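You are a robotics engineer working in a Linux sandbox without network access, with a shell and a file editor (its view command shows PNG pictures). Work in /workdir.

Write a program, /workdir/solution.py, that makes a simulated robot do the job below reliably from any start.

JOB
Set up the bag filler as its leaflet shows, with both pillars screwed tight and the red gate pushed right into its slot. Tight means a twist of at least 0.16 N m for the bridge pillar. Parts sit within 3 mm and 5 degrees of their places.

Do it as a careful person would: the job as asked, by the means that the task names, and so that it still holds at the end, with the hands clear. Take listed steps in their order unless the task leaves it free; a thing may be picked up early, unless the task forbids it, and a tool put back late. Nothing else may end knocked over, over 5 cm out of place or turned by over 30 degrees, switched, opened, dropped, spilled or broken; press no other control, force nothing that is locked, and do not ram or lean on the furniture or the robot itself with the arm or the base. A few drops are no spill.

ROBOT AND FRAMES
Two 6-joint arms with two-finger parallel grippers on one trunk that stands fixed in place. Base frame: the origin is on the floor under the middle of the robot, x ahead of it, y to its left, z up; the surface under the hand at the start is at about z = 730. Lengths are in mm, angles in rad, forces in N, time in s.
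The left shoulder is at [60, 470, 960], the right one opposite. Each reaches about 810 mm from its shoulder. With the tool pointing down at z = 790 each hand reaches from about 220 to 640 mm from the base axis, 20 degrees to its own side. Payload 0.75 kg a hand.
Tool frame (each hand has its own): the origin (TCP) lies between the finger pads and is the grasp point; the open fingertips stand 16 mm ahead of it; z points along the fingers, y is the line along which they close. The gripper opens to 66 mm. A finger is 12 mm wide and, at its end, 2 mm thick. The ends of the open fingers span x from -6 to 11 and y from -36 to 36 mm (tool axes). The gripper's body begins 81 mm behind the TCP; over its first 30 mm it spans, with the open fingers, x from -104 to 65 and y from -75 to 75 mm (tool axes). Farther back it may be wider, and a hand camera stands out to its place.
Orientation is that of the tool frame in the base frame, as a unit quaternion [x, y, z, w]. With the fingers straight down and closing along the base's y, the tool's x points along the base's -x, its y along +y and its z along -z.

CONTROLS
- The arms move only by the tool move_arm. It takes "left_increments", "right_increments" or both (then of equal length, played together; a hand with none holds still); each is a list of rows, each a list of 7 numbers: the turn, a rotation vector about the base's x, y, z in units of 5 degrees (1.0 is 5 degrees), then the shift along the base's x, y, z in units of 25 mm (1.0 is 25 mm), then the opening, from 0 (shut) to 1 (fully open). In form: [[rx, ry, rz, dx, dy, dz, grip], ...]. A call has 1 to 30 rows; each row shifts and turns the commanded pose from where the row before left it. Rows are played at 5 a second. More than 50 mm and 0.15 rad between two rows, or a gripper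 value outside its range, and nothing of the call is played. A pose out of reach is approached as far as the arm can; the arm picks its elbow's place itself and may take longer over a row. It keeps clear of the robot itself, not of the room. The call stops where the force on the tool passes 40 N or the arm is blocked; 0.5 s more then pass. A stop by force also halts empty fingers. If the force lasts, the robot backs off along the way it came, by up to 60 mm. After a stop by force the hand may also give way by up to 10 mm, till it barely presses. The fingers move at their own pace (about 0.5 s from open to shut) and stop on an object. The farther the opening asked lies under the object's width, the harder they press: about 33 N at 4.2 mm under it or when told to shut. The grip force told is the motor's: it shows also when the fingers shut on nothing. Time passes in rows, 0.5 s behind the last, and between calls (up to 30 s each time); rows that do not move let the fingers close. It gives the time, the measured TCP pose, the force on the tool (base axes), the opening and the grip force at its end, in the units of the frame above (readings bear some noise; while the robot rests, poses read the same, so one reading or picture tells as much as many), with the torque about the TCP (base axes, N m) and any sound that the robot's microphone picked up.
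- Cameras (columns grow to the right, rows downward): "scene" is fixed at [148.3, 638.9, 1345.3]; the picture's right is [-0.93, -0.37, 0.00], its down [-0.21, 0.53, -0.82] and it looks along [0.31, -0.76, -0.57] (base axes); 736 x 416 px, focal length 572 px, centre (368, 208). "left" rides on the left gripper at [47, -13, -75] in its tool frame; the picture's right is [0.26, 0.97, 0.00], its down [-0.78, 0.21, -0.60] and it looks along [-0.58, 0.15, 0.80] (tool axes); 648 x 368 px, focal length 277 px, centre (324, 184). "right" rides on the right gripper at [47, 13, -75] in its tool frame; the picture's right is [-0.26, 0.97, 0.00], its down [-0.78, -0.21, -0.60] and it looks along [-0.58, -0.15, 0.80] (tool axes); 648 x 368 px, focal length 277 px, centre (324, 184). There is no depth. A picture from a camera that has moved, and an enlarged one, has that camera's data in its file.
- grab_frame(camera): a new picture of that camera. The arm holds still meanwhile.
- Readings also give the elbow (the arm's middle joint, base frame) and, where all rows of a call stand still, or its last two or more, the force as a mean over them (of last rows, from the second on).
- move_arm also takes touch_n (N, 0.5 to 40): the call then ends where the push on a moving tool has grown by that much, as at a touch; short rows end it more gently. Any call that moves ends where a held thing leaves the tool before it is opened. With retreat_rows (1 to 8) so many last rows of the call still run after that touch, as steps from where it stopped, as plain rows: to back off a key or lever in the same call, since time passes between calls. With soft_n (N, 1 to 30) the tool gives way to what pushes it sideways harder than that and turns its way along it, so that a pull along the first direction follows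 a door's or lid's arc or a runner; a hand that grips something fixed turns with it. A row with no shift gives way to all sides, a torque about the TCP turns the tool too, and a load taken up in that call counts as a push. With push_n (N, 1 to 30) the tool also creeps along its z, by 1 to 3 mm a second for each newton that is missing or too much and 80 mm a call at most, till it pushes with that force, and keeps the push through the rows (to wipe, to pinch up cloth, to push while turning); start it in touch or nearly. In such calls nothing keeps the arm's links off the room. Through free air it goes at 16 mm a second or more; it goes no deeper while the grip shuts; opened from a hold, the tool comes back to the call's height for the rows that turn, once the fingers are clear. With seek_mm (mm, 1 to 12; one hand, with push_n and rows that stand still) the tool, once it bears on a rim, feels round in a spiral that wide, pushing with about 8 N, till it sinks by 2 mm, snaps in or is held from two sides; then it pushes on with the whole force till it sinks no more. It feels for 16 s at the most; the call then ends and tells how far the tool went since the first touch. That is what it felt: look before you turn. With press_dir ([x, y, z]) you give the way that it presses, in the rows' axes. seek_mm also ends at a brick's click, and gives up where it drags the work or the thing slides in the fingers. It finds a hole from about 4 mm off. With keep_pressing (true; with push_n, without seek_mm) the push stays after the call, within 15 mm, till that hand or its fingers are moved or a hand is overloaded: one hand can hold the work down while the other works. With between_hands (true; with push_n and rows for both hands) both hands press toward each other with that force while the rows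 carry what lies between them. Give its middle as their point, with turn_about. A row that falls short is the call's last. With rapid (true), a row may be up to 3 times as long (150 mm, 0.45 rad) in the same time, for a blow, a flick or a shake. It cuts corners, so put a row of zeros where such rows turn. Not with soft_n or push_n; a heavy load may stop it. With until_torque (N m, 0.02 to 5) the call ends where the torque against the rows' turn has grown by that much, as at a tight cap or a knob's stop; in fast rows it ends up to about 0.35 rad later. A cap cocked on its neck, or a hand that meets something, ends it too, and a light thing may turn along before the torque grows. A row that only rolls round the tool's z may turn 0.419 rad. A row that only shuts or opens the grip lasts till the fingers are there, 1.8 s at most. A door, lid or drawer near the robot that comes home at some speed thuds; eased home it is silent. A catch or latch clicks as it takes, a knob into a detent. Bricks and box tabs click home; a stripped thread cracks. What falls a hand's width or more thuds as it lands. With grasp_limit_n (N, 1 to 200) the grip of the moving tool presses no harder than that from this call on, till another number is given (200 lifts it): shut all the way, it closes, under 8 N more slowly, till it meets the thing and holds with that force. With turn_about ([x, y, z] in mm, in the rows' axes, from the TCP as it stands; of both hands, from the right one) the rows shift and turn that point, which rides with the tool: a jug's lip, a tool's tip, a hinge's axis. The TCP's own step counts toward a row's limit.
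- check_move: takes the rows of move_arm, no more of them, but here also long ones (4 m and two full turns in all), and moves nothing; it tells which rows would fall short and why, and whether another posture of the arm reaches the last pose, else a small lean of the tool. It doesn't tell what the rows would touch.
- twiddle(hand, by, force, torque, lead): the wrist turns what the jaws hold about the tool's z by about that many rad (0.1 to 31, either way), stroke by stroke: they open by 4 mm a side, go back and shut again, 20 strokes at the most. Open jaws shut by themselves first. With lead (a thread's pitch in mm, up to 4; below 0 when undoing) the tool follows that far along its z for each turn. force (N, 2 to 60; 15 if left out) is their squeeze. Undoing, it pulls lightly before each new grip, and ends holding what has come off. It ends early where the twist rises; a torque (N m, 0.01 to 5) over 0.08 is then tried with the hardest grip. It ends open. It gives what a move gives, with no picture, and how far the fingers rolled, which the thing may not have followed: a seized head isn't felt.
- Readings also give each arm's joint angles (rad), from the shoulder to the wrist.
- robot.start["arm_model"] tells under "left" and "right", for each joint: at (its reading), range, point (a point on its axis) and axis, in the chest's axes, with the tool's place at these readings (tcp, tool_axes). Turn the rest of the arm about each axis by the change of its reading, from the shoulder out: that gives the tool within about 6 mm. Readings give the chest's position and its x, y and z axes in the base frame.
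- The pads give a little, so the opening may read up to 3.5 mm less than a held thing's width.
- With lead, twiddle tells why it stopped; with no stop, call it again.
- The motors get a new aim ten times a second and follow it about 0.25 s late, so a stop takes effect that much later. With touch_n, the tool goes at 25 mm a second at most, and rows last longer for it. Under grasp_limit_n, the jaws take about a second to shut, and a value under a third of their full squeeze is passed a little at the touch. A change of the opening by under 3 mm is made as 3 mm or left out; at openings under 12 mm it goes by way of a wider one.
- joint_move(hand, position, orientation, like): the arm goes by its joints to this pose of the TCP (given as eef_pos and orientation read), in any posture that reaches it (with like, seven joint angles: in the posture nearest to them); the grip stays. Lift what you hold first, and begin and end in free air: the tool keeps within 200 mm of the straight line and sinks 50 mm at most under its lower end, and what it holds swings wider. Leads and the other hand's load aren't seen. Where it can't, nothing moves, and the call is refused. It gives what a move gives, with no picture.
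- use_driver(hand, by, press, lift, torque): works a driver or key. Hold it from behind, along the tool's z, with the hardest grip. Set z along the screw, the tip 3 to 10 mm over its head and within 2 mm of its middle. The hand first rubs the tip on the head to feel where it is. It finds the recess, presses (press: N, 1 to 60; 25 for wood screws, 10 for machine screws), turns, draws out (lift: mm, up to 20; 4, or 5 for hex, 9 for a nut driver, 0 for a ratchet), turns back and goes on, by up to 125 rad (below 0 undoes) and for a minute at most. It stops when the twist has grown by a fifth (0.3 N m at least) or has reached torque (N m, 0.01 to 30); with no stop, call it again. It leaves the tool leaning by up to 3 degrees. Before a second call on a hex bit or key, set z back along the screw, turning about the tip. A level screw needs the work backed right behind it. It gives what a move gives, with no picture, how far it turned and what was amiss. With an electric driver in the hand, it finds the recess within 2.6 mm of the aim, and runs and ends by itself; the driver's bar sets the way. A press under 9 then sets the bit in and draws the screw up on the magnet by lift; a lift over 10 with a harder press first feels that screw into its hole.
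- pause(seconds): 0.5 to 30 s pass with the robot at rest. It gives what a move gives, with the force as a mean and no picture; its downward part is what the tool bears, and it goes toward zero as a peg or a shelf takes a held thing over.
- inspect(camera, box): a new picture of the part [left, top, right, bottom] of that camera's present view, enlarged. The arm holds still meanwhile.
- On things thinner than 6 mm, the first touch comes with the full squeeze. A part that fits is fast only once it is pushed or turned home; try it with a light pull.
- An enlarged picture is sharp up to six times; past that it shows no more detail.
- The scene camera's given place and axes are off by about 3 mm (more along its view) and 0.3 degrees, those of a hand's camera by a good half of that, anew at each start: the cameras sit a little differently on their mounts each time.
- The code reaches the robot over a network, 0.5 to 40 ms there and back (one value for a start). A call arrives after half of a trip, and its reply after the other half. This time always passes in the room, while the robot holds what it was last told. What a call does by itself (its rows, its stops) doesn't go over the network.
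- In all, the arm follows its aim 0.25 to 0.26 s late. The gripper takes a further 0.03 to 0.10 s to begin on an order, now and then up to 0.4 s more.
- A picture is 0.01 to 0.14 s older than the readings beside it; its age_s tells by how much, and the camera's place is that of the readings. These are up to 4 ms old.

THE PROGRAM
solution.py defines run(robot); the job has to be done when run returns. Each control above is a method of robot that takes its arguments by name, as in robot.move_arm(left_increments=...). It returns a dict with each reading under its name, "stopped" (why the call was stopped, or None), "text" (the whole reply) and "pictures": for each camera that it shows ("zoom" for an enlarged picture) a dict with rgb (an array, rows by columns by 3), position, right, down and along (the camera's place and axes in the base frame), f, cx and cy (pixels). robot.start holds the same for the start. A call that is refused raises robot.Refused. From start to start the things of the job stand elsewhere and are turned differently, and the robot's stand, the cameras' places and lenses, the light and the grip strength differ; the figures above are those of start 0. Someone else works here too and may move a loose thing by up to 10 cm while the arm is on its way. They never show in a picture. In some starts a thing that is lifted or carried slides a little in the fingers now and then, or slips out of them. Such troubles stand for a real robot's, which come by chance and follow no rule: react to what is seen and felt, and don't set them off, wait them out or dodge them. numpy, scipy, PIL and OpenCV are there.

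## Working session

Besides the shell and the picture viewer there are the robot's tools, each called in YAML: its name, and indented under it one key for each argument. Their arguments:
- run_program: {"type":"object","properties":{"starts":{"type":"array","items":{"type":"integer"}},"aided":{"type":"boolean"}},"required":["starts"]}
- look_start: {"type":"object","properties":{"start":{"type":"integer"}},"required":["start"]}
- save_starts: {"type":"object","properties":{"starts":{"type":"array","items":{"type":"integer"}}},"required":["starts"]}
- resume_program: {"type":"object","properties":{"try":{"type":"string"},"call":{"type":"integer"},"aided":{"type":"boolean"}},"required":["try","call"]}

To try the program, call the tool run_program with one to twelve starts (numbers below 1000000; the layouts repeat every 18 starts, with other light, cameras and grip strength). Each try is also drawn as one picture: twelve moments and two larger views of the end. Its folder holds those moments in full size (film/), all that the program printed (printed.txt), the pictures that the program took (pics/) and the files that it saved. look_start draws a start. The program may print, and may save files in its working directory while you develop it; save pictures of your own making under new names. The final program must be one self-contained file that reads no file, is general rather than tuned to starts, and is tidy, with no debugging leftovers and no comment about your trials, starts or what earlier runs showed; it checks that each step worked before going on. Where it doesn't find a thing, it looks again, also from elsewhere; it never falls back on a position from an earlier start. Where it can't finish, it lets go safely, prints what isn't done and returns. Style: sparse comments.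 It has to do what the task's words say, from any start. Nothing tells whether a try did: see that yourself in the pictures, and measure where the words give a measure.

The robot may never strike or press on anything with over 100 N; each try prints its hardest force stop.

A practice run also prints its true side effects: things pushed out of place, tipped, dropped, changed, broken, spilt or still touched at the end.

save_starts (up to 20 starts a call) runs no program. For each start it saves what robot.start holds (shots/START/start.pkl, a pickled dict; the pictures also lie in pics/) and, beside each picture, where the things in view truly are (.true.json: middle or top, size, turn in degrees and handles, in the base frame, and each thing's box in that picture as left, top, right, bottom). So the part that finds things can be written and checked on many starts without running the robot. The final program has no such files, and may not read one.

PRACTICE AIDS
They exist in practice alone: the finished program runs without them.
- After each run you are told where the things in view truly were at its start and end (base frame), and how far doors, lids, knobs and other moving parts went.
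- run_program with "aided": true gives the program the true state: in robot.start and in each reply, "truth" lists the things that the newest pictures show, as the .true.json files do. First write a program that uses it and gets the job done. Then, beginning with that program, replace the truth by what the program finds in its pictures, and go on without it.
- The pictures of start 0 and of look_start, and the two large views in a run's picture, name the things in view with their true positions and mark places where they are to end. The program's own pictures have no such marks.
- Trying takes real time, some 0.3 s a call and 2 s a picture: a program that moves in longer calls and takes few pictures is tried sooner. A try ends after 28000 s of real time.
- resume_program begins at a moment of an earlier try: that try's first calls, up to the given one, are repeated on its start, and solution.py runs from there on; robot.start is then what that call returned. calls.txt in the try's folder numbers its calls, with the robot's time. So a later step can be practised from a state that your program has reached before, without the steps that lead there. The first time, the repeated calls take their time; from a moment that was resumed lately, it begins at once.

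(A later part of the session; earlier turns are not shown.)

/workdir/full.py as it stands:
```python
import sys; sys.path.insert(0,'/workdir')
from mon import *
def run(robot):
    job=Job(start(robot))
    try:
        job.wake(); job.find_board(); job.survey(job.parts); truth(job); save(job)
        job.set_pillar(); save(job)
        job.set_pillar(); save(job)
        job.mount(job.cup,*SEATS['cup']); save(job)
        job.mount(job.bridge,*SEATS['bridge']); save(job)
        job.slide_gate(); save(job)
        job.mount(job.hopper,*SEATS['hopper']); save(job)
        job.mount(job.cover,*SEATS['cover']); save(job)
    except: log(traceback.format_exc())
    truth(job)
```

View /workdir/runs/032_start4/film.png

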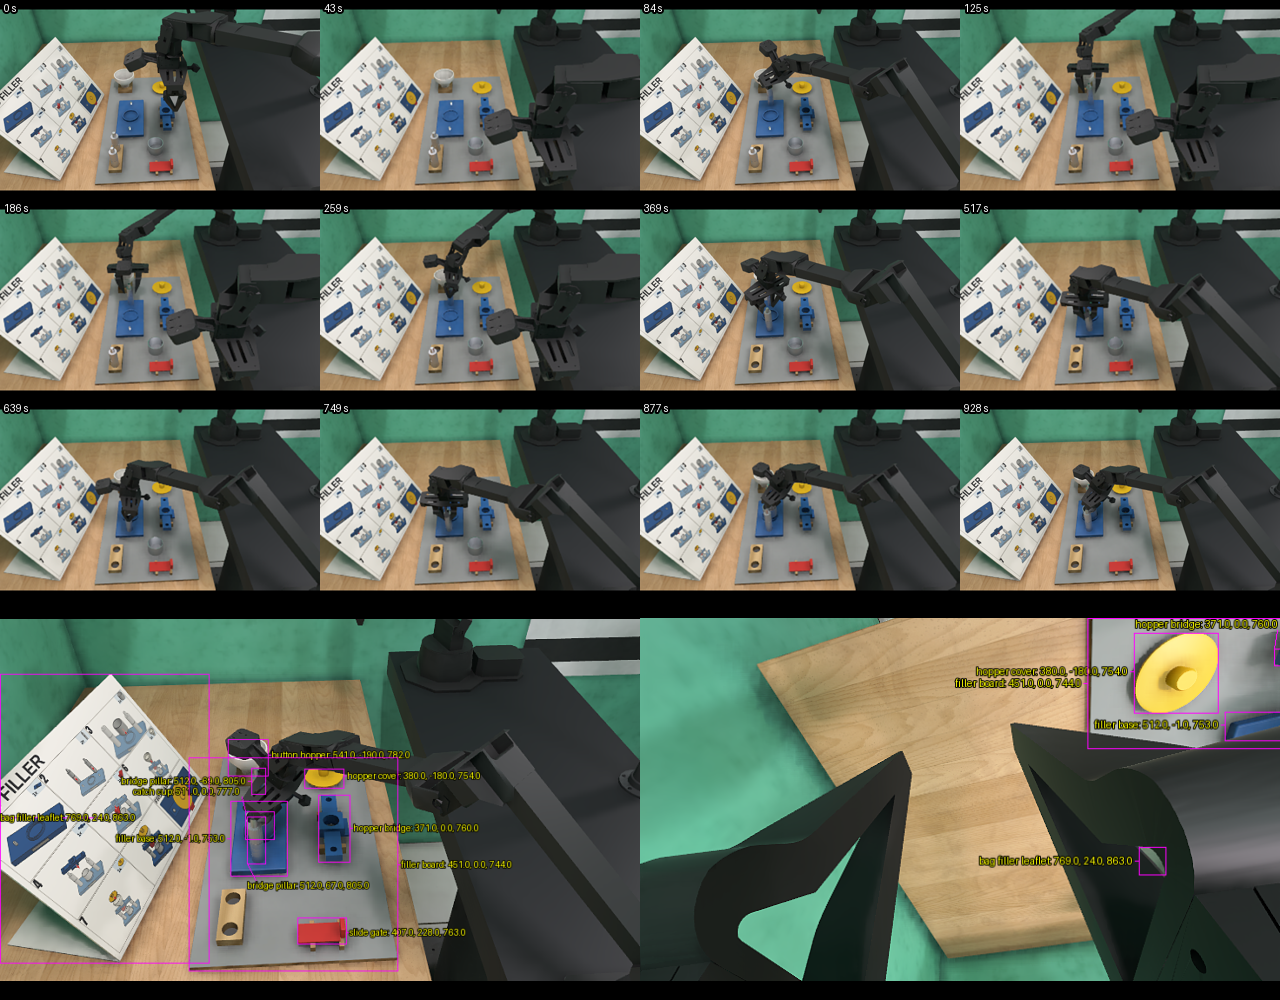

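```bash
cd /workdir && wc -l vis.py arm.py plan.py job.py mon.py full.py && cat vis.py
```

```text
  477 vis.py
  240 arm.py
  191 plan.py
  397 job.py
   94 mon.py
   15 full.py
 1414 total
import cv2
import numpy as np
from scipy.spatial.transform import Rotation

EX, EY, EZ = np.eye(3)


def unit(v):
    return v / (np.linalg.norm(v, axis=-1, keepdims=True) + 1e-12)


def rot(v):
    return cv2.Rodrigues(np.asarray(v, float))[0]


def rotvec(R):
    return Rotation.from_matrix(R).as_rotvec()


def pose(p=(0, 0, 0), R=None):
    T = np.eye(4)
    T[:3, 3] = p
    if R is not None:
        T[:3, :3] = R
    return T


def flat(x, y, z, yaw=0.0):
    return pose((x, y, z), rot(EZ * yaw))


def inv(T):
    return np.linalg.inv(T)


def apply(T, P):
    return np.asarray(P) @ T[:3, :3].T + T[:3, 3]


def nudge(T, d):
    """T shifted by d[:3] and turned by d[3:] about its own origin, in the outer axes."""
    return pose(T[:3, 3] + d[:3], rot(d[3:]) @ T[:3, :3])


def gap(A, B):
    """The nudge that takes B to A."""
    return np.r_[A[:3, 3] - B[:3, 3], rotvec(A[:3, :3] @ B[:3, :3].T)]


def yaw_of(T):
    return np.arctan2(T[1, 0], T[0, 0])


BLUE, RED, YELLOW, WOOD, GREY, METAL, WHITE = range(7)
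# Each colour is told from its surroundings by one mix of red, green and blue.
MIX = np.array([[-1, 0, 1], [1, -1, 0], [.5, .5, -1], [1, 0, -1], [-1, 0, 1], [.6, .6, .6], [.6, .6, .6]], float)


class Box:
    def __init__(self, colour, lo, hi, round_by=0.0, lower_edges=True):
        self.colour, self.round, self.lower_edges = colour, round_by, lower_edges
        self.lo, self.hi = np.array(lo, float), np.array(hi, float)

    def edges(self, eye, step):
        lo, hi = self.lo + self.round, self.hi - self.round
        out = []
        for a in range(3):
            b, c = (a + 1) % 3, (a + 2) % 3
            n = int(np.clip((hi[a] - lo[a]) / step, 2, 60))
            along = lo[a] + (hi[a] - lo[a]) * (np.arange(n) + .7) / (n + .4)
            for sb in (-1, 1):
                for sc in (-1, 1):
                    if not self.lower_edges and ((b == 2 and sb < 0) or (c == 2 and sc < 0)):
                        continue
                    P = np.zeros((n, 3))
                    P[:, a], P[:, b], P[:, c] = along, (hi if sb > 0 else lo)[b], (hi if sc > 0 else lo)[c]
                    facing = int(sb * (eye[b] - P[0, b]) > self.round) + int(sc * (eye[c] - P[0, c]) > self.round)
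                    if facing == 0 or (facing == 2 and self.round > .6):
                        continue
                    T = np.tile(np.eye(3)[a], (n, 1))
                    corner = sb * np.eye(3)[b] + sc * np.eye(3)[c]
                    N = unit(np.cross(T[0], P[0] - eye))
                    N = N * np.sign(N @ corner + 1e-9)
                    P += self.round * (N if facing == 1 else corner * .7)
                    out.append((P, T, np.tile(N, (n, 1)), np.full(n, facing == 1)))
        return out

    def hides(self, P, eye, shrink):
        d = eye - P
        d = np.where(np.abs(d) < 1e-9, 1e-9, d)
        shrink = shrink + (self.round * .45 if shrink > 0 else 0)
        t1, t2 = (self.lo + shrink - P) / d, (self.hi - shrink - P) / d
        return np.maximum(np.minimum(t1, t2).max(1), 0) < np.minimum(np.maximum(t1, t2).min(1), 1)

    def distance(self, P):
        d = np.maximum(self.lo - P, P - self.hi)
        return np.linalg.norm(np.maximum(d, 0), axis=1) + np.minimum(d.max(1), 0)


class Lathe:
    """A turned solid: (radius, height) pairs from the bottom up, and further circles on its top."""

    def __init__(self, colour, profile, at=(0, 0), circles=(), smooth=(), solid=True):
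        self.colour, self.profile, self.circles = colour, np.array(profile, float).reshape(-1, 2), circles
        self.at, self.smooth, self.solid = np.array([at[0], at[1], 0.0]), smooth, solid

    def edges(self, eye, step):
        eye = eye - self.at
        out = []

        def ring(r, z):
            n = int(np.clip(2 * np.pi * r / step, 12, 90))
            a = np.arange(n) * 2 * np.pi / n
            U = np.c_[np.cos(a), np.sin(a), 0 * a]
            return U, U * r + EZ * z, np.cross(EZ, U)

        for r, z in self.circles:
            U, P, T = ring(r, z)
            out.append((P + self.at, T, U, np.zeros(len(P), bool)))
        if not len(self.profile):
            return out
        d = np.diff(self.profile, axis=0)
        normals = np.vstack([[0, -1], unit(np.c_[d[:, 1], -d[:, 0]]), [0, 1]])
        for i, (r, z) in enumerate(self.profile):
            U, P, T = ring(r, z)
            n0, n1 = (U * n[0] + EZ * n[1] for n in normals[i:i + 2])
            facing = sum((((eye - P) * n).sum(1) > 0).astype(int) for n in (n0, n1))
            keep = facing == 1 if i in self.smooth else facing > 0
            out.append((P[keep] + self.at, T[keep], (n0 + n1)[keep], facing[keep] == 1))
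        for (r0, z0), (r1, z1), (nr, nz) in zip(self.profile, self.profile[1:], normals[1:]):
            c = (r0 * nr - (eye[2] - z0) * nz) / (nr * np.hypot(*eye[:2]) + 1e-9) if nr > .2 else 2
            n = int(np.hypot(r1 - r0, z1 - z0) / step + .5)
            if abs(c) < .98 and n:
                for a in np.arctan2(eye[1], eye[0]) + np.array([-1, 1]) * np.arccos(c):
                    u = np.array([np.cos(a), np.sin(a), 0])
                    A, B = u * r0 + EZ * z0, u * r1 + EZ * z1
                    P = A + np.outer((np.arange(n) + .5) / n, B - A)
                    out.append((P + self.at, np.tile(unit(B - A), (n, 1)), np.tile(u * nr + EZ * nz, (n, 1)), np.ones(n, bool)))
        return out

    def hides(self, P, eye, shrink):
        hit = np.zeros(len(P), bool)
        if not self.solid:
            return hit
        P, d = P - self.at, eye - P
        dz = np.where(np.abs(d[:, 2]) < 1e-9, 1e-9, d[:, 2])
        for (r0, z0), (r1, z1) in zip(self.profile, self.profile[1:]):
            if z1 - z0 < 1:
                continue
            k = (r1 - r0) / (z1 - z0)
            ta, tb = (z0 + shrink - P[:, 2]) / dz, (z1 - shrink - P[:, 2]) / dz
            lo, hi = np.maximum(np.minimum(ta, tb), 0), np.minimum(np.maximum(ta, tb), 1)
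            r, dr = r0 - shrink + k * (P[:, 2] - z0), k * dz
            a = (d[:, :2] ** 2).sum(1) - dr ** 2
            b = (P[:, :2] * d[:, :2]).sum(1) - r * dr
            c = (P[:, :2] ** 2).sum(1) - r ** 2
            for t in (lo, hi, np.clip(-b / np.where(np.abs(a) < 1e-9, 1e-9, a), lo, hi)):
                hit |= (lo < hi) & (a * t * t + 2 * b * t + c < 0)
        return hit

    def distance(self, P):
        if not len(self.profile):
            return np.full(len(P), 1e3)
        r, z = np.hypot(*(P - self.at)[:, :2].T), P[:, 2]
        best = np.full(len(P), 1e3)
        for (r0, z0), (r1, z1) in zip(self.profile, self.profile[1:]):
            if z1 > z0:
                side = (r - np.interp(z, (z0, z1), (r0, r1))) * (z1 - z0) / np.hypot(r1 - r0, z1 - z0)
                d = np.c_[side, np.maximum(z0 - z, z - z1)]
                best = np.minimum(best, np.linalg.norm(np.maximum(d, 0), axis=1) + np.minimum(d.max(1), 0))
        return best


class Thing:
    def __init__(self, name, shape, T=None):
        self.name, self.shape, self.T = name, shape, T
        self.round = isinstance(shape[0], Lathe)

    def distance(self, P):
        P = apply(inv(self.T), P)
        return np.min([solid.distance(P) for solid in self.shape], axis=0)


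class Picture:
    def __init__(self, data):
        self.rgb = np.asarray(data["rgb"]).astype(np.float32)
        self.f, self.centre = float(data["f"]), np.array([data["cx"], data["cy"]], float) - .5
        axes = np.array([data["right"], data["down"], data["along"]], float).T
        self.told = pose(data["position"], Rotation.from_matrix(axes).as_matrix())
        self.size = np.array(self.rgb.shape[1::-1])
        self.soft = cv2.GaussianBlur(self.rgb, (0, 0), .7)
        self.blocked = np.zeros(self.rgb.shape[:2], np.uint8)

    def project(self, C):
        return C[..., :2] / np.maximum(C[..., 2:], 1e-3) * self.f + self.centre

    def sample(self, image, uv):
        uv = uv.astype(np.float32)
        return cv2.remap(image, uv[..., 0], uv[..., 1], cv2.INTER_LINEAR, borderMode=cv2.BORDER_REPLICATE)


def outline(pic, cam, thing, others, spacing=5.0):
    """Points on those edges of a thing that the picture should show."""
    rel = inv(cam) @ thing.T
    eye = inv(rel)[:3, 3]
    parts = []
    for k, solid in enumerate(thing.shape):
        if solid.colour is None:
            continue
        middle = (solid.lo + solid.hi) / 2 if isinstance(solid, Box) else solid.at + EZ * 20
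        step = max(spacing * np.linalg.norm(eye - middle) / pic.f, .6)
        parts += [(*e, np.full(len(e[0]), solid.colour), np.full(len(e[0]), k)) for e in solid.edges(eye, step)]
    P, T, N, rim, colour, index = (np.concatenate(x) for x in zip(*parts))
    C = apply(rel, P)
    uv = pic.project(C)
    keep = (C[:, 2] > 15) & (uv > 3).all(1) & (uv < pic.size - 4).all(1)
    keep[keep] = pic.blocked[uv[keep, 1].astype(int), uv[keep, 0].astype(int)] == 0
    for other in [thing] + [o for o in others if o is not thing and o.T is not None]:
        to = inv(other.T) @ thing.T
        for solid in other.shape:
            if keep.any():
                keep[keep] = ~solid.hides(apply(to, P[keep]), apply(to, eye), .3)
    P, T, N, rim, colour, index, C, uv = (x[keep] for x in (P, T, N, rim, colour, index, C, uv))
    t = unit(pic.project(C + .1 * T @ rel[:3, :3].T) - uv)
    n = np.c_[t[:, 1], -t[:, 0]]
    n *= np.where(((pic.project(C + .1 * N @ rel[:3, :3].T) - uv) * n).sum(1) < 0, -1, 1)[:, None]
    return dict(P=P, uv=uv, n=n, rim=rim, colour=colour, index=index)


def edge_strength(pic, E, offsets):
    """How much of an edge lies at each offset along each point's normal."""
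    n = E["n"][:, None]
    t = n[..., ::-1] * [1, -1]
    at = E["uv"][:, None] + n * offsets[None, :, None]
    slope = sum(pic.sample(pic.soft, at + t * k - n * .75) - pic.sample(pic.soft, at + t * k + n * .75) for k in (-1.3, 0, 1.3)) / 3
    own = (slope * MIX[E["colour"]][:, None]).sum(2)
    any_edge = np.linalg.norm(slope, axis=2) * .6
    coloured = (E["colour"] < METAL)[:, None]
    return np.where(coloured & E["rim"][:, None], np.maximum(own, 0), any_edge)


def find_edges(pic, E, reach):
    """The offset of the likeliest edge from each point, and a weight for it."""
    if not len(E["uv"]):
        return np.zeros(0), np.zeros(0)
    step = .5 if reach < 7 else 1.0
    offsets = np.arange(-reach, reach + .01, step)
    S = edge_strength(pic, E, offsets)
    peak = np.zeros(S.shape, bool)
    peak[:, 1:-1] = (S[:, 1:-1] >= S[:, :-2]) & (S[:, 1:-1] > S[:, 2:])
    score = np.where(peak, S / (S + 12), 0) * np.exp(-(offsets / reach) ** 2)
    k = np.clip(score.argmax(1), 1, len(offsets) - 2)
    i = np.arange(len(k))
    a, b, c = S[i, k - 1], S[i, k], S[i, k + 1]
    shift = offsets[k] + step * np.clip(.5 * (a - c) / np.minimum(a - 2 * b + c, -1e-6), -.5, .5)
    return shift, np.where(peak[i, k] & (b > 2.5), b * b / (b * b + 50), 0)


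def pixel_slopes(pic, cam, W, n, about):
    """How far world points move along their normals in the picture per nudge about a point."""
    C = apply(inv(cam), W)
    g = np.c_[n, -(n * C[:, :2]).sum(1) / C[:, 2]] * (pic.f / C[:, 2:]) @ cam[:3, :3].T
    return np.c_[g, np.cross(W - about, g)]


BOARD_TOP, BASE_TOP, STUD_TOP, STUD_Y = 739.0, 16.0, 28.0, 68.0
SHAPES = dict(
    board=[Box(GREY, (-159.5, -269.5, -1), (159.5, 269.5, 0)), Box(WOOD, (80, 135, 0), (120, 235, 16)),
           Box(WOOD, (60, -220, 0), (120, -160, 20)),
           Box(WOOD, (-100, 40, 0), (-50, 50, 18), 1), Box(WOOD, (-100, -50, 0), (-50, -40, 18), 1),
           Box(WOOD, (-79, 203, 0), (-71, 253, 12), 1), Box(WOOD, (-34, 203, 0), (-26, 253, 12), 1)],
    base=[Box(BLUE, (-49.8, -94.8, 2.2), (49.8, 94.8, 16.2), 3), Lathe(BLUE, [(31, 16), (31, 23)], circles=[(27.6, 23)])]
    + [Lathe(METAL, [(4, 16), (4, 27), (3.1, 28)], at=(0, y), smooth=(1, 2)) for y in (-STUD_Y, STUD_Y)],
    pillar=[Lathe(METAL, [(12, 0), (12, 47), (12.1, 48), (12.1, 82)], smooth=(2,)),
            Lathe(METAL, [(6, 82), (6, 95.8), (4.5, 99)], smooth=(1,))],
    cup=[Lathe(METAL, [(25.5, 0), (25.4, 38)], circles=[(23.4, 38)])],
    bridge=[Box(BLUE, (-15, -83, 16), (15, 83, 31)), Box(BLUE, (-23, -23, 16.2), (23, 23, 38)),
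            Box(BLUE, (-33, -23, 16.2), (-22, 23, 20.7)), Lathe(BLUE, [], circles=[(15.5, 38)])]
    + [Lathe(BLUE, [], at=(0, y), circles=[(6.3, 31)]) for y in (-STUD_Y, STUD_Y)] + [Lathe(None, [(15, 0), (15, 16)])],
    gate=[Box(RED, (-29.5, -17, 0), (36.4, 17, 3)), Box(RED, (-37.4, -12, 0), (-29.4, 12, 24), 2.1)],
    hopper=[Lathe(WHITE, [(18, 12), (18, 20), (42, 52), (42, 70)], circles=[(39.1, 70)], smooth=(1, 2)),
            Lathe(None, [(15, 0), (15, 12)])],
    cover=[Lathe(YELLOW, [(43, 7), (43, 10)]), Lathe(YELLOW, [(10.8, 10), (11.7, 23), (11.5, 27), (9.9, 30)], smooth=(1, 2)),
           Lathe(None, [(38, 0), (38, 7)])])

# One finger as two convex pieces, in tool axes, with y counted outward from its pad.
FINGER = [np.array([(x, y, z) for x, z, ys in piece for y in ys], float) for piece in (
    [(10.5, 14, (0, 2.5)), (-1.5, 14, (0, 2.5)), (22, -44, (3.5, 20)), (-28, -44, (3.5, 20))],
    [(21, -42, (4, 21)), (29, -49, (4, 23)), (30, -56, (4, 25)), (27, -63, (4, 26)), (22, -66, (4, 27)),
     (-28, -44, (4, 21)), (-33, -62, (4, 26))])]


def mask_fingers(pic, mount, width):
    for side in (-1, 1):
        for piece in FINGER:
            P = (piece + EY * width / 2) * [1, side, 1]
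            hull = cv2.convexHull(pic.project(apply(inv(mount), P)).clip(-2e4, 2e4).astype(np.int32))
            cv2.fillConvexPoly(pic.blocked, hull, 1)
    grow = int(pic.f / 277 * 7) * 2 + 1
    pic.blocked = cv2.dilate(pic.blocked, np.ones((grow, grow), np.uint8))


def solve_robust(J, shift, weight, prior, pull, scale):
    x = np.zeros(J.shape[1])
    for _ in range(4):
        w = weight / (1 + ((shift - J @ x) / scale) ** 2) ** 2
        H = J.T @ (J * w[:, None])
        x = np.linalg.solve(H + prior, J.T @ (w * shift) + prior @ pull)
    return x, H


def slide_to_fit(pic, cam, things, others, reach):
    """Turns the camera so that the coloured outlines fall on the picture's edges."""
    Es = [outline(pic, cam, t, others, 9) for t in things]
    E = {k: np.concatenate([e[k] for e in Es]) for k in Es[0]}
    E = {k: v[E["rim"] & (E["colour"] < METAL)] for k, v in E.items()}
    if len(E["uv"]) < 15:
        return cam
    span = int(reach * 1.5) + 12
    S = edge_strength(pic, E, np.arange(-span, span + 1.0))
    S = cv2.GaussianBlur((S / (S + 15)).astype(np.float32), (9, 1), 1.5)
    grid = np.arange(-reach, reach + 1, 2.0)
    moves = np.array([(u, v, a) for u in grid for v in grid for a in np.linspace(-1, 1, 9) * reach / 600])
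    arm = E["uv"] - pic.centre
    ray = np.c_[arm / pic.f, np.ones(len(arm))]
    J = pixel_slopes(pic, np.eye(4), ray, E["n"], np.zeros(3))[:, 3:]
    turns = np.c_[-moves[:, 1] / pic.f, moves[:, 0] / pic.f, moves[:, 2]]
    k = np.clip(np.rint(J @ turns.T).astype(int) + span, 0, 2 * span)
    score = S[np.arange(len(S))[:, None], k].mean(0) * (1 - .1 * (moves[:, :2] ** 2).sum(1) / reach ** 2)
    return cam @ pose(R=rot(-turns[score.argmax()]))


def fit_camera(pics, cam, things, others, reaches, sigma, guess=None):
    """The camera's pose from things of known place, with the share of their edges that was found."""
    prior = np.diag(1 / np.repeat(sigma, 3) ** 2)
    guess = cam if guess is None else guess
    H, share, count = np.zeros((6, 6)), 0.0, 0
    for reach in reaches:
        rows = []
        for pic in pics:
            for thing in things:
                E = outline(pic, cam, thing, others)
                rows.append((-pixel_slopes(pic, cam, apply(thing.T, E["P"]), E["n"], cam[:3, 3]), *find_edges(pic, E, reach)))
        J, shift, weight = (np.concatenate(x) for x in zip(*rows))
        if len(shift) < 10:
            break
        x, H = solve_robust(J, shift, weight * .3, prior, gap(guess, cam), reach / 3)
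        cam = nudge(cam, x)
        good = (np.abs(shift - J @ x) < 1.2) & (weight > .2)
        share, count = good.mean(), good.sum()
    return cam, H, share, count


SCATTER = np.random.default_rng(0).normal(size=(6000, 6))


def shift_group(group, about, d):
    centre = apply(group[0].T, about)
    for thing in group:
        thing.T = nudge(pose(centre), d) @ pose(-centre) @ thing.T


def outlines(views, group, others, about, spacing):
    for pic, cam in views:
        for thing in group:
            E = outline(pic, cam, thing, others, spacing)
            if len(E["uv"]):
                yield pic, E, pixel_slopes(pic, cam, apply(thing.T, E["P"]), E["n"], apply(group[0].T, about))


def hunt(views, group, others, spread, about, span=45):
    """Tries many nudges at once and keeps the one that puts most of the outline on edges."""
    rows = [(J, edge_strength(pic, E, np.arange(-span, span + .1, .5))) for pic, E, J in outlines(views, group, others, about, 5)]
    if not rows:
        return
    J, S = (np.concatenate(x)[::sum(len(r[0]) for r in rows) // 300 + 1] for x in zip(*rows))
    S = np.pad(S * S / (S * S + 100), ((0, 0), (1, 1))).astype(np.float32)
    moves = np.vstack([np.zeros(6), SCATTER * spread])
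    for blur, shrink in ((4, .3), (2, .1), (1, 0)):
        k = np.clip(np.rint(2 * (J @ moves.T + span) + 1).astype(int), 0, S.shape[1] - 1)
        score = np.take_along_axis(cv2.GaussianBlur(S, (17, 1), blur), k, 1).mean(0)
        best = moves[np.argsort(score * (.004 * ((moves / spread) ** 2).sum(1) - 1))[:25]]
        moves = np.vstack([best, (best[:, None] + SCATTER[:150] * spread * shrink).reshape(-1, 6)])
    shift_group(group, about, best[0])


def fit_thing(views, thing, others, spread, about=(0, 0, 0), riders=()):
    """Moves a thing, with its riders, onto its edges in (picture, camera pose) views; gives the share and count found."""
    spread, group, guess = np.array(spread, float), [thing, *riders], thing.T @ pose(about)
    hunt(views, group, others, spread, about)
    if spread.max() > 3:
        hunt(views, group, others, spread / 3, about)
    for reach in (4, 2.5, 2):
        rows = [(J, *find_edges(pic, E, reach)) for pic, E, J in outlines(views, group, others, about, 4)]
        if sum(len(r[0]) for r in rows) < 6:
            return 0.0, 0
        J, shift, weight = (np.concatenate(x) for x in zip(*rows))
        x, _ = solve_robust(J, shift, weight * .3, np.diag(spread ** -2), gap(guess, thing.T @ pose(about)), reach / 3)
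        shift_group(group, about, x)
    good = (np.abs(shift - J @ x) < 1.2) & (weight > .2)
    return good.mean(), good.sum()


# The lines of a finger's silhouette, in the same terms, with the number of points to take on each.
FINGER_LINES = [((-13.8, 3.53, -20.3), (-1, -.04, 15.08), 14), ((-1, -.04, 15.08), (8.7, .09, 15.33), 4),
                ((9.04, 3.07, 13.35), (15.5, 16.5, -18.24), 12)]


def fit_mount(pic, mount, width):
    """Where the camera truly sits on the hand, from the dark outline of the fingers."""
    ends = [(np.array(a), np.array(b), (k + 1) / (n + 1)) for a, b, n in FINGER_LINES for k in range(n)]
    P = np.array([(a + (b - a) * t + EY * width / 2) * [1, side, 1] for side in (-1, 1) for a, b, t in ends])
    T = np.array([(b - a) * [1, side, 1] for side in (-1, 1) for a, b, t in ends])
    sides = np.repeat([-1, 1], len(ends))[:, None]
    grey, told = pic.soft.mean(2), mount
    prior = np.diag(1 / np.repeat([1.7, .003], 3) ** 2)
    for reach in (14, 9, 5, 3, 2):
        uv = pic.project(apply(inv(mount), P))
        n = unit(pic.project(apply(inv(mount), P + T * .01)) - uv)[:, ::-1] * [1, -1] * sides
        offsets = np.arange(-reach, reach + .01, .25)
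        out, near, inner = (pic.sample(grey, uv[:, None] + n[:, None] * (offsets + k)[:, None]) for k in (.75, -.75, -2.5))
        S = (out - near) * (inner < 120)
        x, _ = solve_robust(-pixel_slopes(pic, mount, P, n, mount[:3, 3]), offsets[S.argmax(1)], (S.max(1) > 10) * 2.0,
                            prior, gap(told, mount), reach / 3)
        mount = nudge(mount, x)
    return mount if np.mean((np.abs(offsets[S.argmax(1)]) < 1) & (S.max(1) > 10)) > .6 else None


TINTS = {BLUE: (-1, 0, 1), RED: (1, -1, 0), YELLOW: (0, 1, -1)}
# The height within each thing at which its footprint is the easiest to spot from above.
LEVELS = dict(base=12, pillar=81, cup=37, bridge=25, gate=1.5, hopper=69, cover=8.5)


def likely_places(views, thing, floor, others, count, step=2.0):
    """Matches a thing's footprint against the pictures, warped to a view from above."""
    level, colour = LEVELS[thing.name], thing.shape[0].colour
    X, Y = np.meshgrid(np.arange(140, 720, step), np.arange(-540, 440, step))
    W = np.dstack([X, Y, np.full(X.shape, floor + level)])

    def streaks(image):
        g = np.dstack([cv2.Sobel(image, cv2.CV_32F, *d) / 8 for d in ((1, 0), (0, 1))]) @ np.array([1, 1j])
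        return g * g / (np.abs(g) ** 2 + 9)

    total, cover = np.zeros(X.shape, complex), np.full(X.shape, .3)
    for pic, cam in views:
        C = apply(inv(cam), W)
        uv = pic.project(C)
        seen = (C[..., 2] > 20) & (uv > 3).all(2) & (uv < pic.size - 4).all(2) & (pic.sample(pic.blocked, uv) == 0)
        rgb = pic.sample(pic.soft, uv)
        total += seen * (np.clip(rgb @ TINTS[colour] / (rgb.mean(2) + 20), 0, 1) if colour in TINTS else streaks(rgb.mean(2)))
        cover += seen
    taken = np.zeros(X.shape, bool)
    for other in others:
        if other.T is not None and other.name in LEVELS and other is not thing:
            at = np.dstack([X, Y, np.full(X.shape, other.T[2, 3] + LEVELS[other.name])])
            taken |= other.distance(at.reshape(-1, 3)).reshape(X.shape) < 4
    image = total / cover * ~taken
    span = np.arange(-120, 121, step) if not thing.round else np.arange(-60, 61, step)
    patch = np.dstack([*np.meshgrid(span, span), np.full((len(span),) * 2, level)])
    yaws = [0.0] if thing.round else np.radians(np.arange(-90, 90, 7.5))
    scores = []
    for yaw in yaws:
        d = Thing("", thing.shape, flat(0, 0, 0, yaw)).distance(patch.reshape(-1, 3)).reshape(patch.shape[:2])
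        if colour in TINTS:
            inside, around = d <= 0, (d > 4) & (d < 14)
            kernel = inside / inside.sum() - .7 * around / around.sum()
        else:
            kernel = np.conj(streaks(cv2.GaussianBlur((d <= 0) * np.float32(20), (0, 0), .7)))
        scores.append(cv2.filter2D(image.real, -1, kernel.real + 0.0, borderType=cv2.BORDER_CONSTANT)
                      - cv2.filter2D(image.imag, -1, kernel.imag + 0.0, borderType=cv2.BORDER_CONSTANT))
    best, turn = np.where(taken, -1, np.max(scores, axis=0)), np.argmax(scores, axis=0)
    places = []
    for _ in range(count):
        k = np.unravel_index(best.argmax(), best.shape)
        places += [flat(X[k], Y[k], floor, yaws[turn[k]] + half) for half in ([0] if thing.round else [0, np.pi])]
        best[np.hypot(X - X[k], Y - Y[k]) < 25] = -1
    return places
```

```bash
cd /workdir && cat arm.py
```

```text
from vis import *
from scipy.linalg import block_diag

DOWN = np.diag([-1.0, 1.0, -1.0])
FULL_OPEN, REACH = 66.0, 592.0
RIPPLE = np.repeat([.25, .0012], 3)


def aim(azimuth, tilt, roll=0.0):
    """Fingers leaning out from straight down toward an azimuth; the camera rides on the low side."""
    return rot(EZ * azimuth) @ rot(-EY * tilt) @ DOWN @ rot(EZ * roll)


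def between(A, B, mm=20.0, rad=.1, about=(0, 0, 0)):
    """Poses from A (left out) to B, along which the given point of the tool goes straight."""
    A, B = A @ pose(about), B @ pose(about)
    d = gap(B, A)
    n = int(max(np.linalg.norm(d[:3]) / mm, np.linalg.norm(d[3:]) / rad)) + 1
    return [nudge(A, d * (k + 1) / n) @ pose(-np.asarray(about, float)) for k in range(n)]


class Trouble(Exception):
    pass


class Arm:
    """One arm, steered by the pose its hand truly has, which its own camera teaches it."""

    def __init__(self, robot, side):
        self.robot, self.side = robot, side
        self.sign = 1 if side == "left" else -1
        start, model = robot.start, robot.start["arm_model"][side]
        points = np.array(model["point"])
        self.shoulder = points[1] + start["chest position"]
        self.upper, self.fore = np.linalg.norm(points[3] - points[1]), np.linalg.norm(points[5] - points[3])
        self.hand = np.linalg.norm(model["tcp"] - points[5])
        self.crook = np.arcsin(np.hypot(*(points[3] - points[1])[:2]) / self.upper) * np.sign(
            (points[3] - points[1])[:2] @ (points[5] - points[1])[:2]) - model["at"][1]
        self.mirror = np.array([-self.sign, 1, 1, -self.sign, 1, -self.sign])
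        self.limits = np.array(model["range"])[[0, 1, 3, 4, 5, 6]]
        self.read(start)
        self.mount = inv(self.told) @ Picture(start["pictures"][side]).told
        self.calibrated = False
        self.bias, self.way, self.calls = np.zeros(6), np.zeros(6), 0
        self.order = self.forward(self.q + self.friction(self.q)[0])
        self.grip = self.width / FULL_OPEN
        self.sights, self.trend, self.ripples, self.epoch = [], None, None, 0
        self.offset = np.zeros(6)
        self.held = self.hold = self.first_hold = None

    def chain(self, q):
        R0 = rot(EZ * q[0])
        R1 = R0 @ rot(EY * (q[1] + q[2]))
        R2 = R1 @ rot(EZ * q[3])
        R = R2 @ rot(EY * q[4]) @ rot(EZ * q[5])
        elbow = self.shoulder + R0 @ rot(EY * (q[1] + self.crook))[:, 2] * self.upper
        wrist = elbow + R1[:, 2] * self.fore
        axes = np.array([EZ, R0[:, 1], R0[:, 1], R1[:, 2], R2[:, 1], R[:, 2]])
        return pose(wrist + R[:, 2] * self.hand, R), axes, np.array([self.shoulder] * 2 + [elbow] + [wrist] * 3)

    def forward(self, q):
        return self.chain(q)[0]

    def jacobian(self, q):
        T, axes, points = self.chain(q)
        return np.vstack([np.cross(axes, T[:3, 3] - points).T, axes.T])

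    def joints(self, T, reach=605.0):
        """Joint angles with the elbow up and the wrist bent down, or None."""
        w = T[:3, 3] - T[:3, 2] * self.hand - self.shoulder
        d = np.linalg.norm(w)
        if not 200 < d < reach:
            return None
        d = min(d, self.upper + self.fore - .05)
        lift = np.arctan2(np.hypot(*w[:2]), w[2]) - np.arccos((self.upper ** 2 + d * d - self.fore ** 2) / (2 * self.upper * d))
        bend = np.pi - np.arccos((self.upper ** 2 + self.fore ** 2 - d * d) / (2 * self.upper * self.fore))
        waist = np.arctan2(w[1], w[0])
        M = (rot(EZ * waist) @ rot(EY * (lift + bend))).T @ T[:3, :3]
        return np.array([waist, lift - self.crook, bend + self.crook,
                         np.arctan2(M[1, 2], M[0, 2]), np.arccos(np.clip(M[2, 2], -1, 1)), np.arctan2(M[2, 1], -M[2, 0])])

    def friction(self, q):
        """By how much each joint hangs behind its order, and the dead band around that."""
        out = self.upper * np.sin(q[1] + self.crook) + self.fore * np.sin(q[1] + q[2])
        return np.array([0, -.041 * out, -7, 0, 0, 0]) / 1e3, np.array([1.8, .029 * out, 6.5, 2.8, 2.8, 2.5]) / 1e3

    def read(self, reply):
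        self.told = pose(reply[self.side + "_eef_pos"], Rotation.from_quat(reply[self.side + "_orientation"]).as_matrix())
        q = self.joints(self.told)
        self.q = np.array(reply[self.side + "_joint angles"])[[0, 1, 3, 4, 5, 6]] * self.mirror if q is None else q
        self.width, self.squeeze = reply[self.side + "_grip_width"], reply[self.side + "_gripper_force"]
        self.force, self.moment = np.array(reply[self.side + "_force"]), np.array(reply[self.side + "_moment"])

    def traits(self, q):
        T, J = self.forward(q), self.jacobian(q)
        own = np.kron(np.eye(2), T[:3, :3])
        swivel = np.r_[np.cross(EZ, T[:3, 3] - EX * 450), EZ]
        return np.c_[J * .02, own * [1, 1, 1, .03, .03, .03], np.diag([6, 6, 3, .003, .003, .003]), swivel * .015,
                     (J * J[2] / 500)[:, 1:5] * .01]

    def nearness(self, q, epoch):
        qs, epochs = (np.array([s[k] for s in self.sights]) for k in ("q", "epoch"))
        return np.exp(-(((qs - q) / [.3, .3, .4, .6, .6, 1]) ** 2).sum(1) / 2) * (1 + 2 * (epochs == epoch))

    def learn(self, true, information):
        """Takes in the pose that the hand was seen to have."""
        noise = np.linalg.inv(information + np.diag([1e-3] * 3 + [10.0] * 3)) + np.diag([.12] * 3 + [.0006] * 3) ** 2
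        sight = dict(q=self.q, epoch=self.epoch, traits=self.traits(self.q), error=gap(true, self.told), noise=noise)
        self.sights = self.sights[:4] + self.sights[4:][-55:] + [sight]
        F = np.vstack([s["traits"] for s in self.sights])
        K = F @ F.T + np.kron([self.nearness(s["q"], s["epoch"]) for s in self.sights], np.diag(RIPPLE ** 2))
        weights = np.linalg.solve(K + block_diag(*(s["noise"] for s in self.sights)), np.concatenate([s["error"] for s in self.sights]))
        self.trend, self.ripples = F.T @ weights, weights.reshape(-1, 6) * RIPPLE ** 2
        self.offset = np.mean([s["error"] for s in self.sights], axis=0)

    def error(self, q):
        """How far the hand truly is from where these joint angles put it."""
        return self.traits(q) @ self.trend + self.nearness(q, self.epoch) @ self.ripples if self.sights else np.zeros(6)

    @property
    def pose(self):
        return nudge(self.told, self.error(self.q))

    def joints_for(self, T):
        q = self.joints(T, 604) if self.joints(T, 604) is not None else self.q
        for _ in range(2):
            q = self.joints(nudge(T, -self.error(q)), 604)
            if q is None:
                raise Trouble("a pose is out of the %s arm's reach" % self.side)
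        return q

    def play(self, orders, grips=None, **options):
        """Sends the arm through these ordered poses."""
        grips = [self.grip] * len(orders) if grips is None else grips
        rows, last = [], self.order
        for T, grip in zip(orders, grips):
            for step in between(last, T, 48, .145):
                d = gap(step, last)
                rows.append((step, [*(d[3:] / np.radians(5)), *(d[:3] / 25), grip]))
                last = step
        for k in range(0, len(rows), 30):
            part = rows[k:k + 30]
            reply = self.robot.move_arm(**{self.side + "_increments": [[float(v) for v in r[1]] for r in part]}, **options)
            self.read(reply)
            self.calls += 1
            self.order, self.grip = part[-1][0], part[-1][1][6]
            if reply["stopped"]:
                self.order, self.way = self.told, np.zeros(6)
                break
        return reply

    def order_for(self, q, way):
        hang, band = self.friction(q)
        return self.forward(q + hang + self.bias + way * band)

    def trace(self, qs, start=None):
        """Orders that lead each joint along its angles, with the dead band taken up ahead of it."""
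        last = self.q if start is None else start
        orders = []
        for q in qs:
            way = np.clip(self.way + (q - last) / .001, -1, 1)
            if not orders and np.abs(way - self.way)[1:3].max() > .7:
                orders.append(self.order_for(last, way * .8))
            orders.append(self.order_for(q, way))
            self.way, last = way, q
        return orders

    def follow(self, path, free=True, **options):
        return self.run([self.joints_for(T) for T in path], free, **options)

    def run(self, qs, free=True, **options):
        before = self.q
        reply = self.play(self.trace(qs), **options)
        if free and not reply["stopped"]:
            moved = (np.abs(self.q - before) > .003) & (np.abs(self.way) > .9)
            self.bias += np.where(moved, .5 * np.clip(qs[-1] - self.q, -.02, .02), 0)
        return reply

    def miss(self, T, point):
        return gap(T @ pose(point), self.pose @ pose(point))

    def trim(self, miss, point):
        """A joint step that takes up a small miss of a point of the tool and leaves the sticky elbow alone."""
        J = self.jacobian(self.q)
        J[:3] += np.cross(J[3:].T, self.told[:3, :3] @ point).T
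        scale = np.array([1, 1, 1, 50, 50, 70])
        A = J * scale[:, None]
        return np.linalg.solve(A.T @ A + np.diag([350, 400, 1e5, 40, 40, 20]) ** 2, A.T @ (miss * scale))

    def step(self, dq, learn=True):
        """Orders the joints on by dq, and takes up the dead band of those that have to turn round."""
        hang, band = self.friction(self.q)
        before, ordered = self.q, self.joints(self.order, 700)
        way = np.sign(dq) * (np.abs(dq) > [.0008, .002, .002, .0008, .0008, .0008])
        slack = np.maximum((self.q + hang + self.bias + way * band * .8 - ordered) * way, 0)
        reply = self.play([self.forward(ordered + dq + way * slack)])
        if not reply["stopped"]:
            self.way = np.where(way, way, self.way)
            moved = learn & ((self.q - before) * way > .003)
            self.bias += np.where(moved, .3 * (self.joints(self.order, 700) - self.q - hang - self.bias - way * band), 0)
        return reply

    def settle(self, T, point, mm=.6, rad=.014, tall=3.0, tries=9):
        """Small corrections till a point of the tool is over its place; gives the miss."""
        for k in range(tries + 1):
            miss = self.miss(T, point)
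            rough = abs(miss[2]) > tall or np.linalg.norm(miss[3:]) > rad or np.hypot(*miss[:2]) > 3
            if k == tries or not (rough or np.hypot(*miss[:2]) > mm):
                return miss
            self.step(.8 * (self.joints_for(T) - self.q if rough else self.trim(miss * [1, 1, 0, 1, 1, 1], point)))

    def relax(self):
        """Takes the strain out of the joints without moving them."""
        self.way = np.zeros(6)
        self.play([self.order_for(self.q, self.way)])

    def go(self, T, mm=20.0, rad=.1):
        return self.follow(between(self.pose, T, mm, rad))

    def set_grip(self, width, **options):
        self.epoch += 1
        return self.play([self.order], [float(np.clip(width / FULL_OPEN, 0, 1))], **options)

    def sync(self):
        """Makes the robot's ordered pose known again. In free air only."""
        quat = Rotation.from_matrix(self.order[:3, :3]).as_quat()
        like = np.insert(self.q * self.mirror, 2, 0)
        self.read(self.robot.joint_move(hand=self.side, position=self.order[:3, 3].tolist(), orientation=quat.tolist(), like=like.tolist()))
        self.bias, self.calls = np.zeros(6), 0

    def picture(self, box=None):
        data = (self.robot.grab_frame(camera=self.side)["pictures"][self.side] if box is None
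                else self.robot.inspect(camera=self.side, box=box)["pictures"]["zoom"])
        pic = Picture(data)
        if not self.calibrated:
            mount = fit_mount(pic, self.mount, self.width)
            if mount is not None:
                self.mount, self.calibrated = mount, True
        mask_fingers(pic, self.mount, self.width)
        return pic
```

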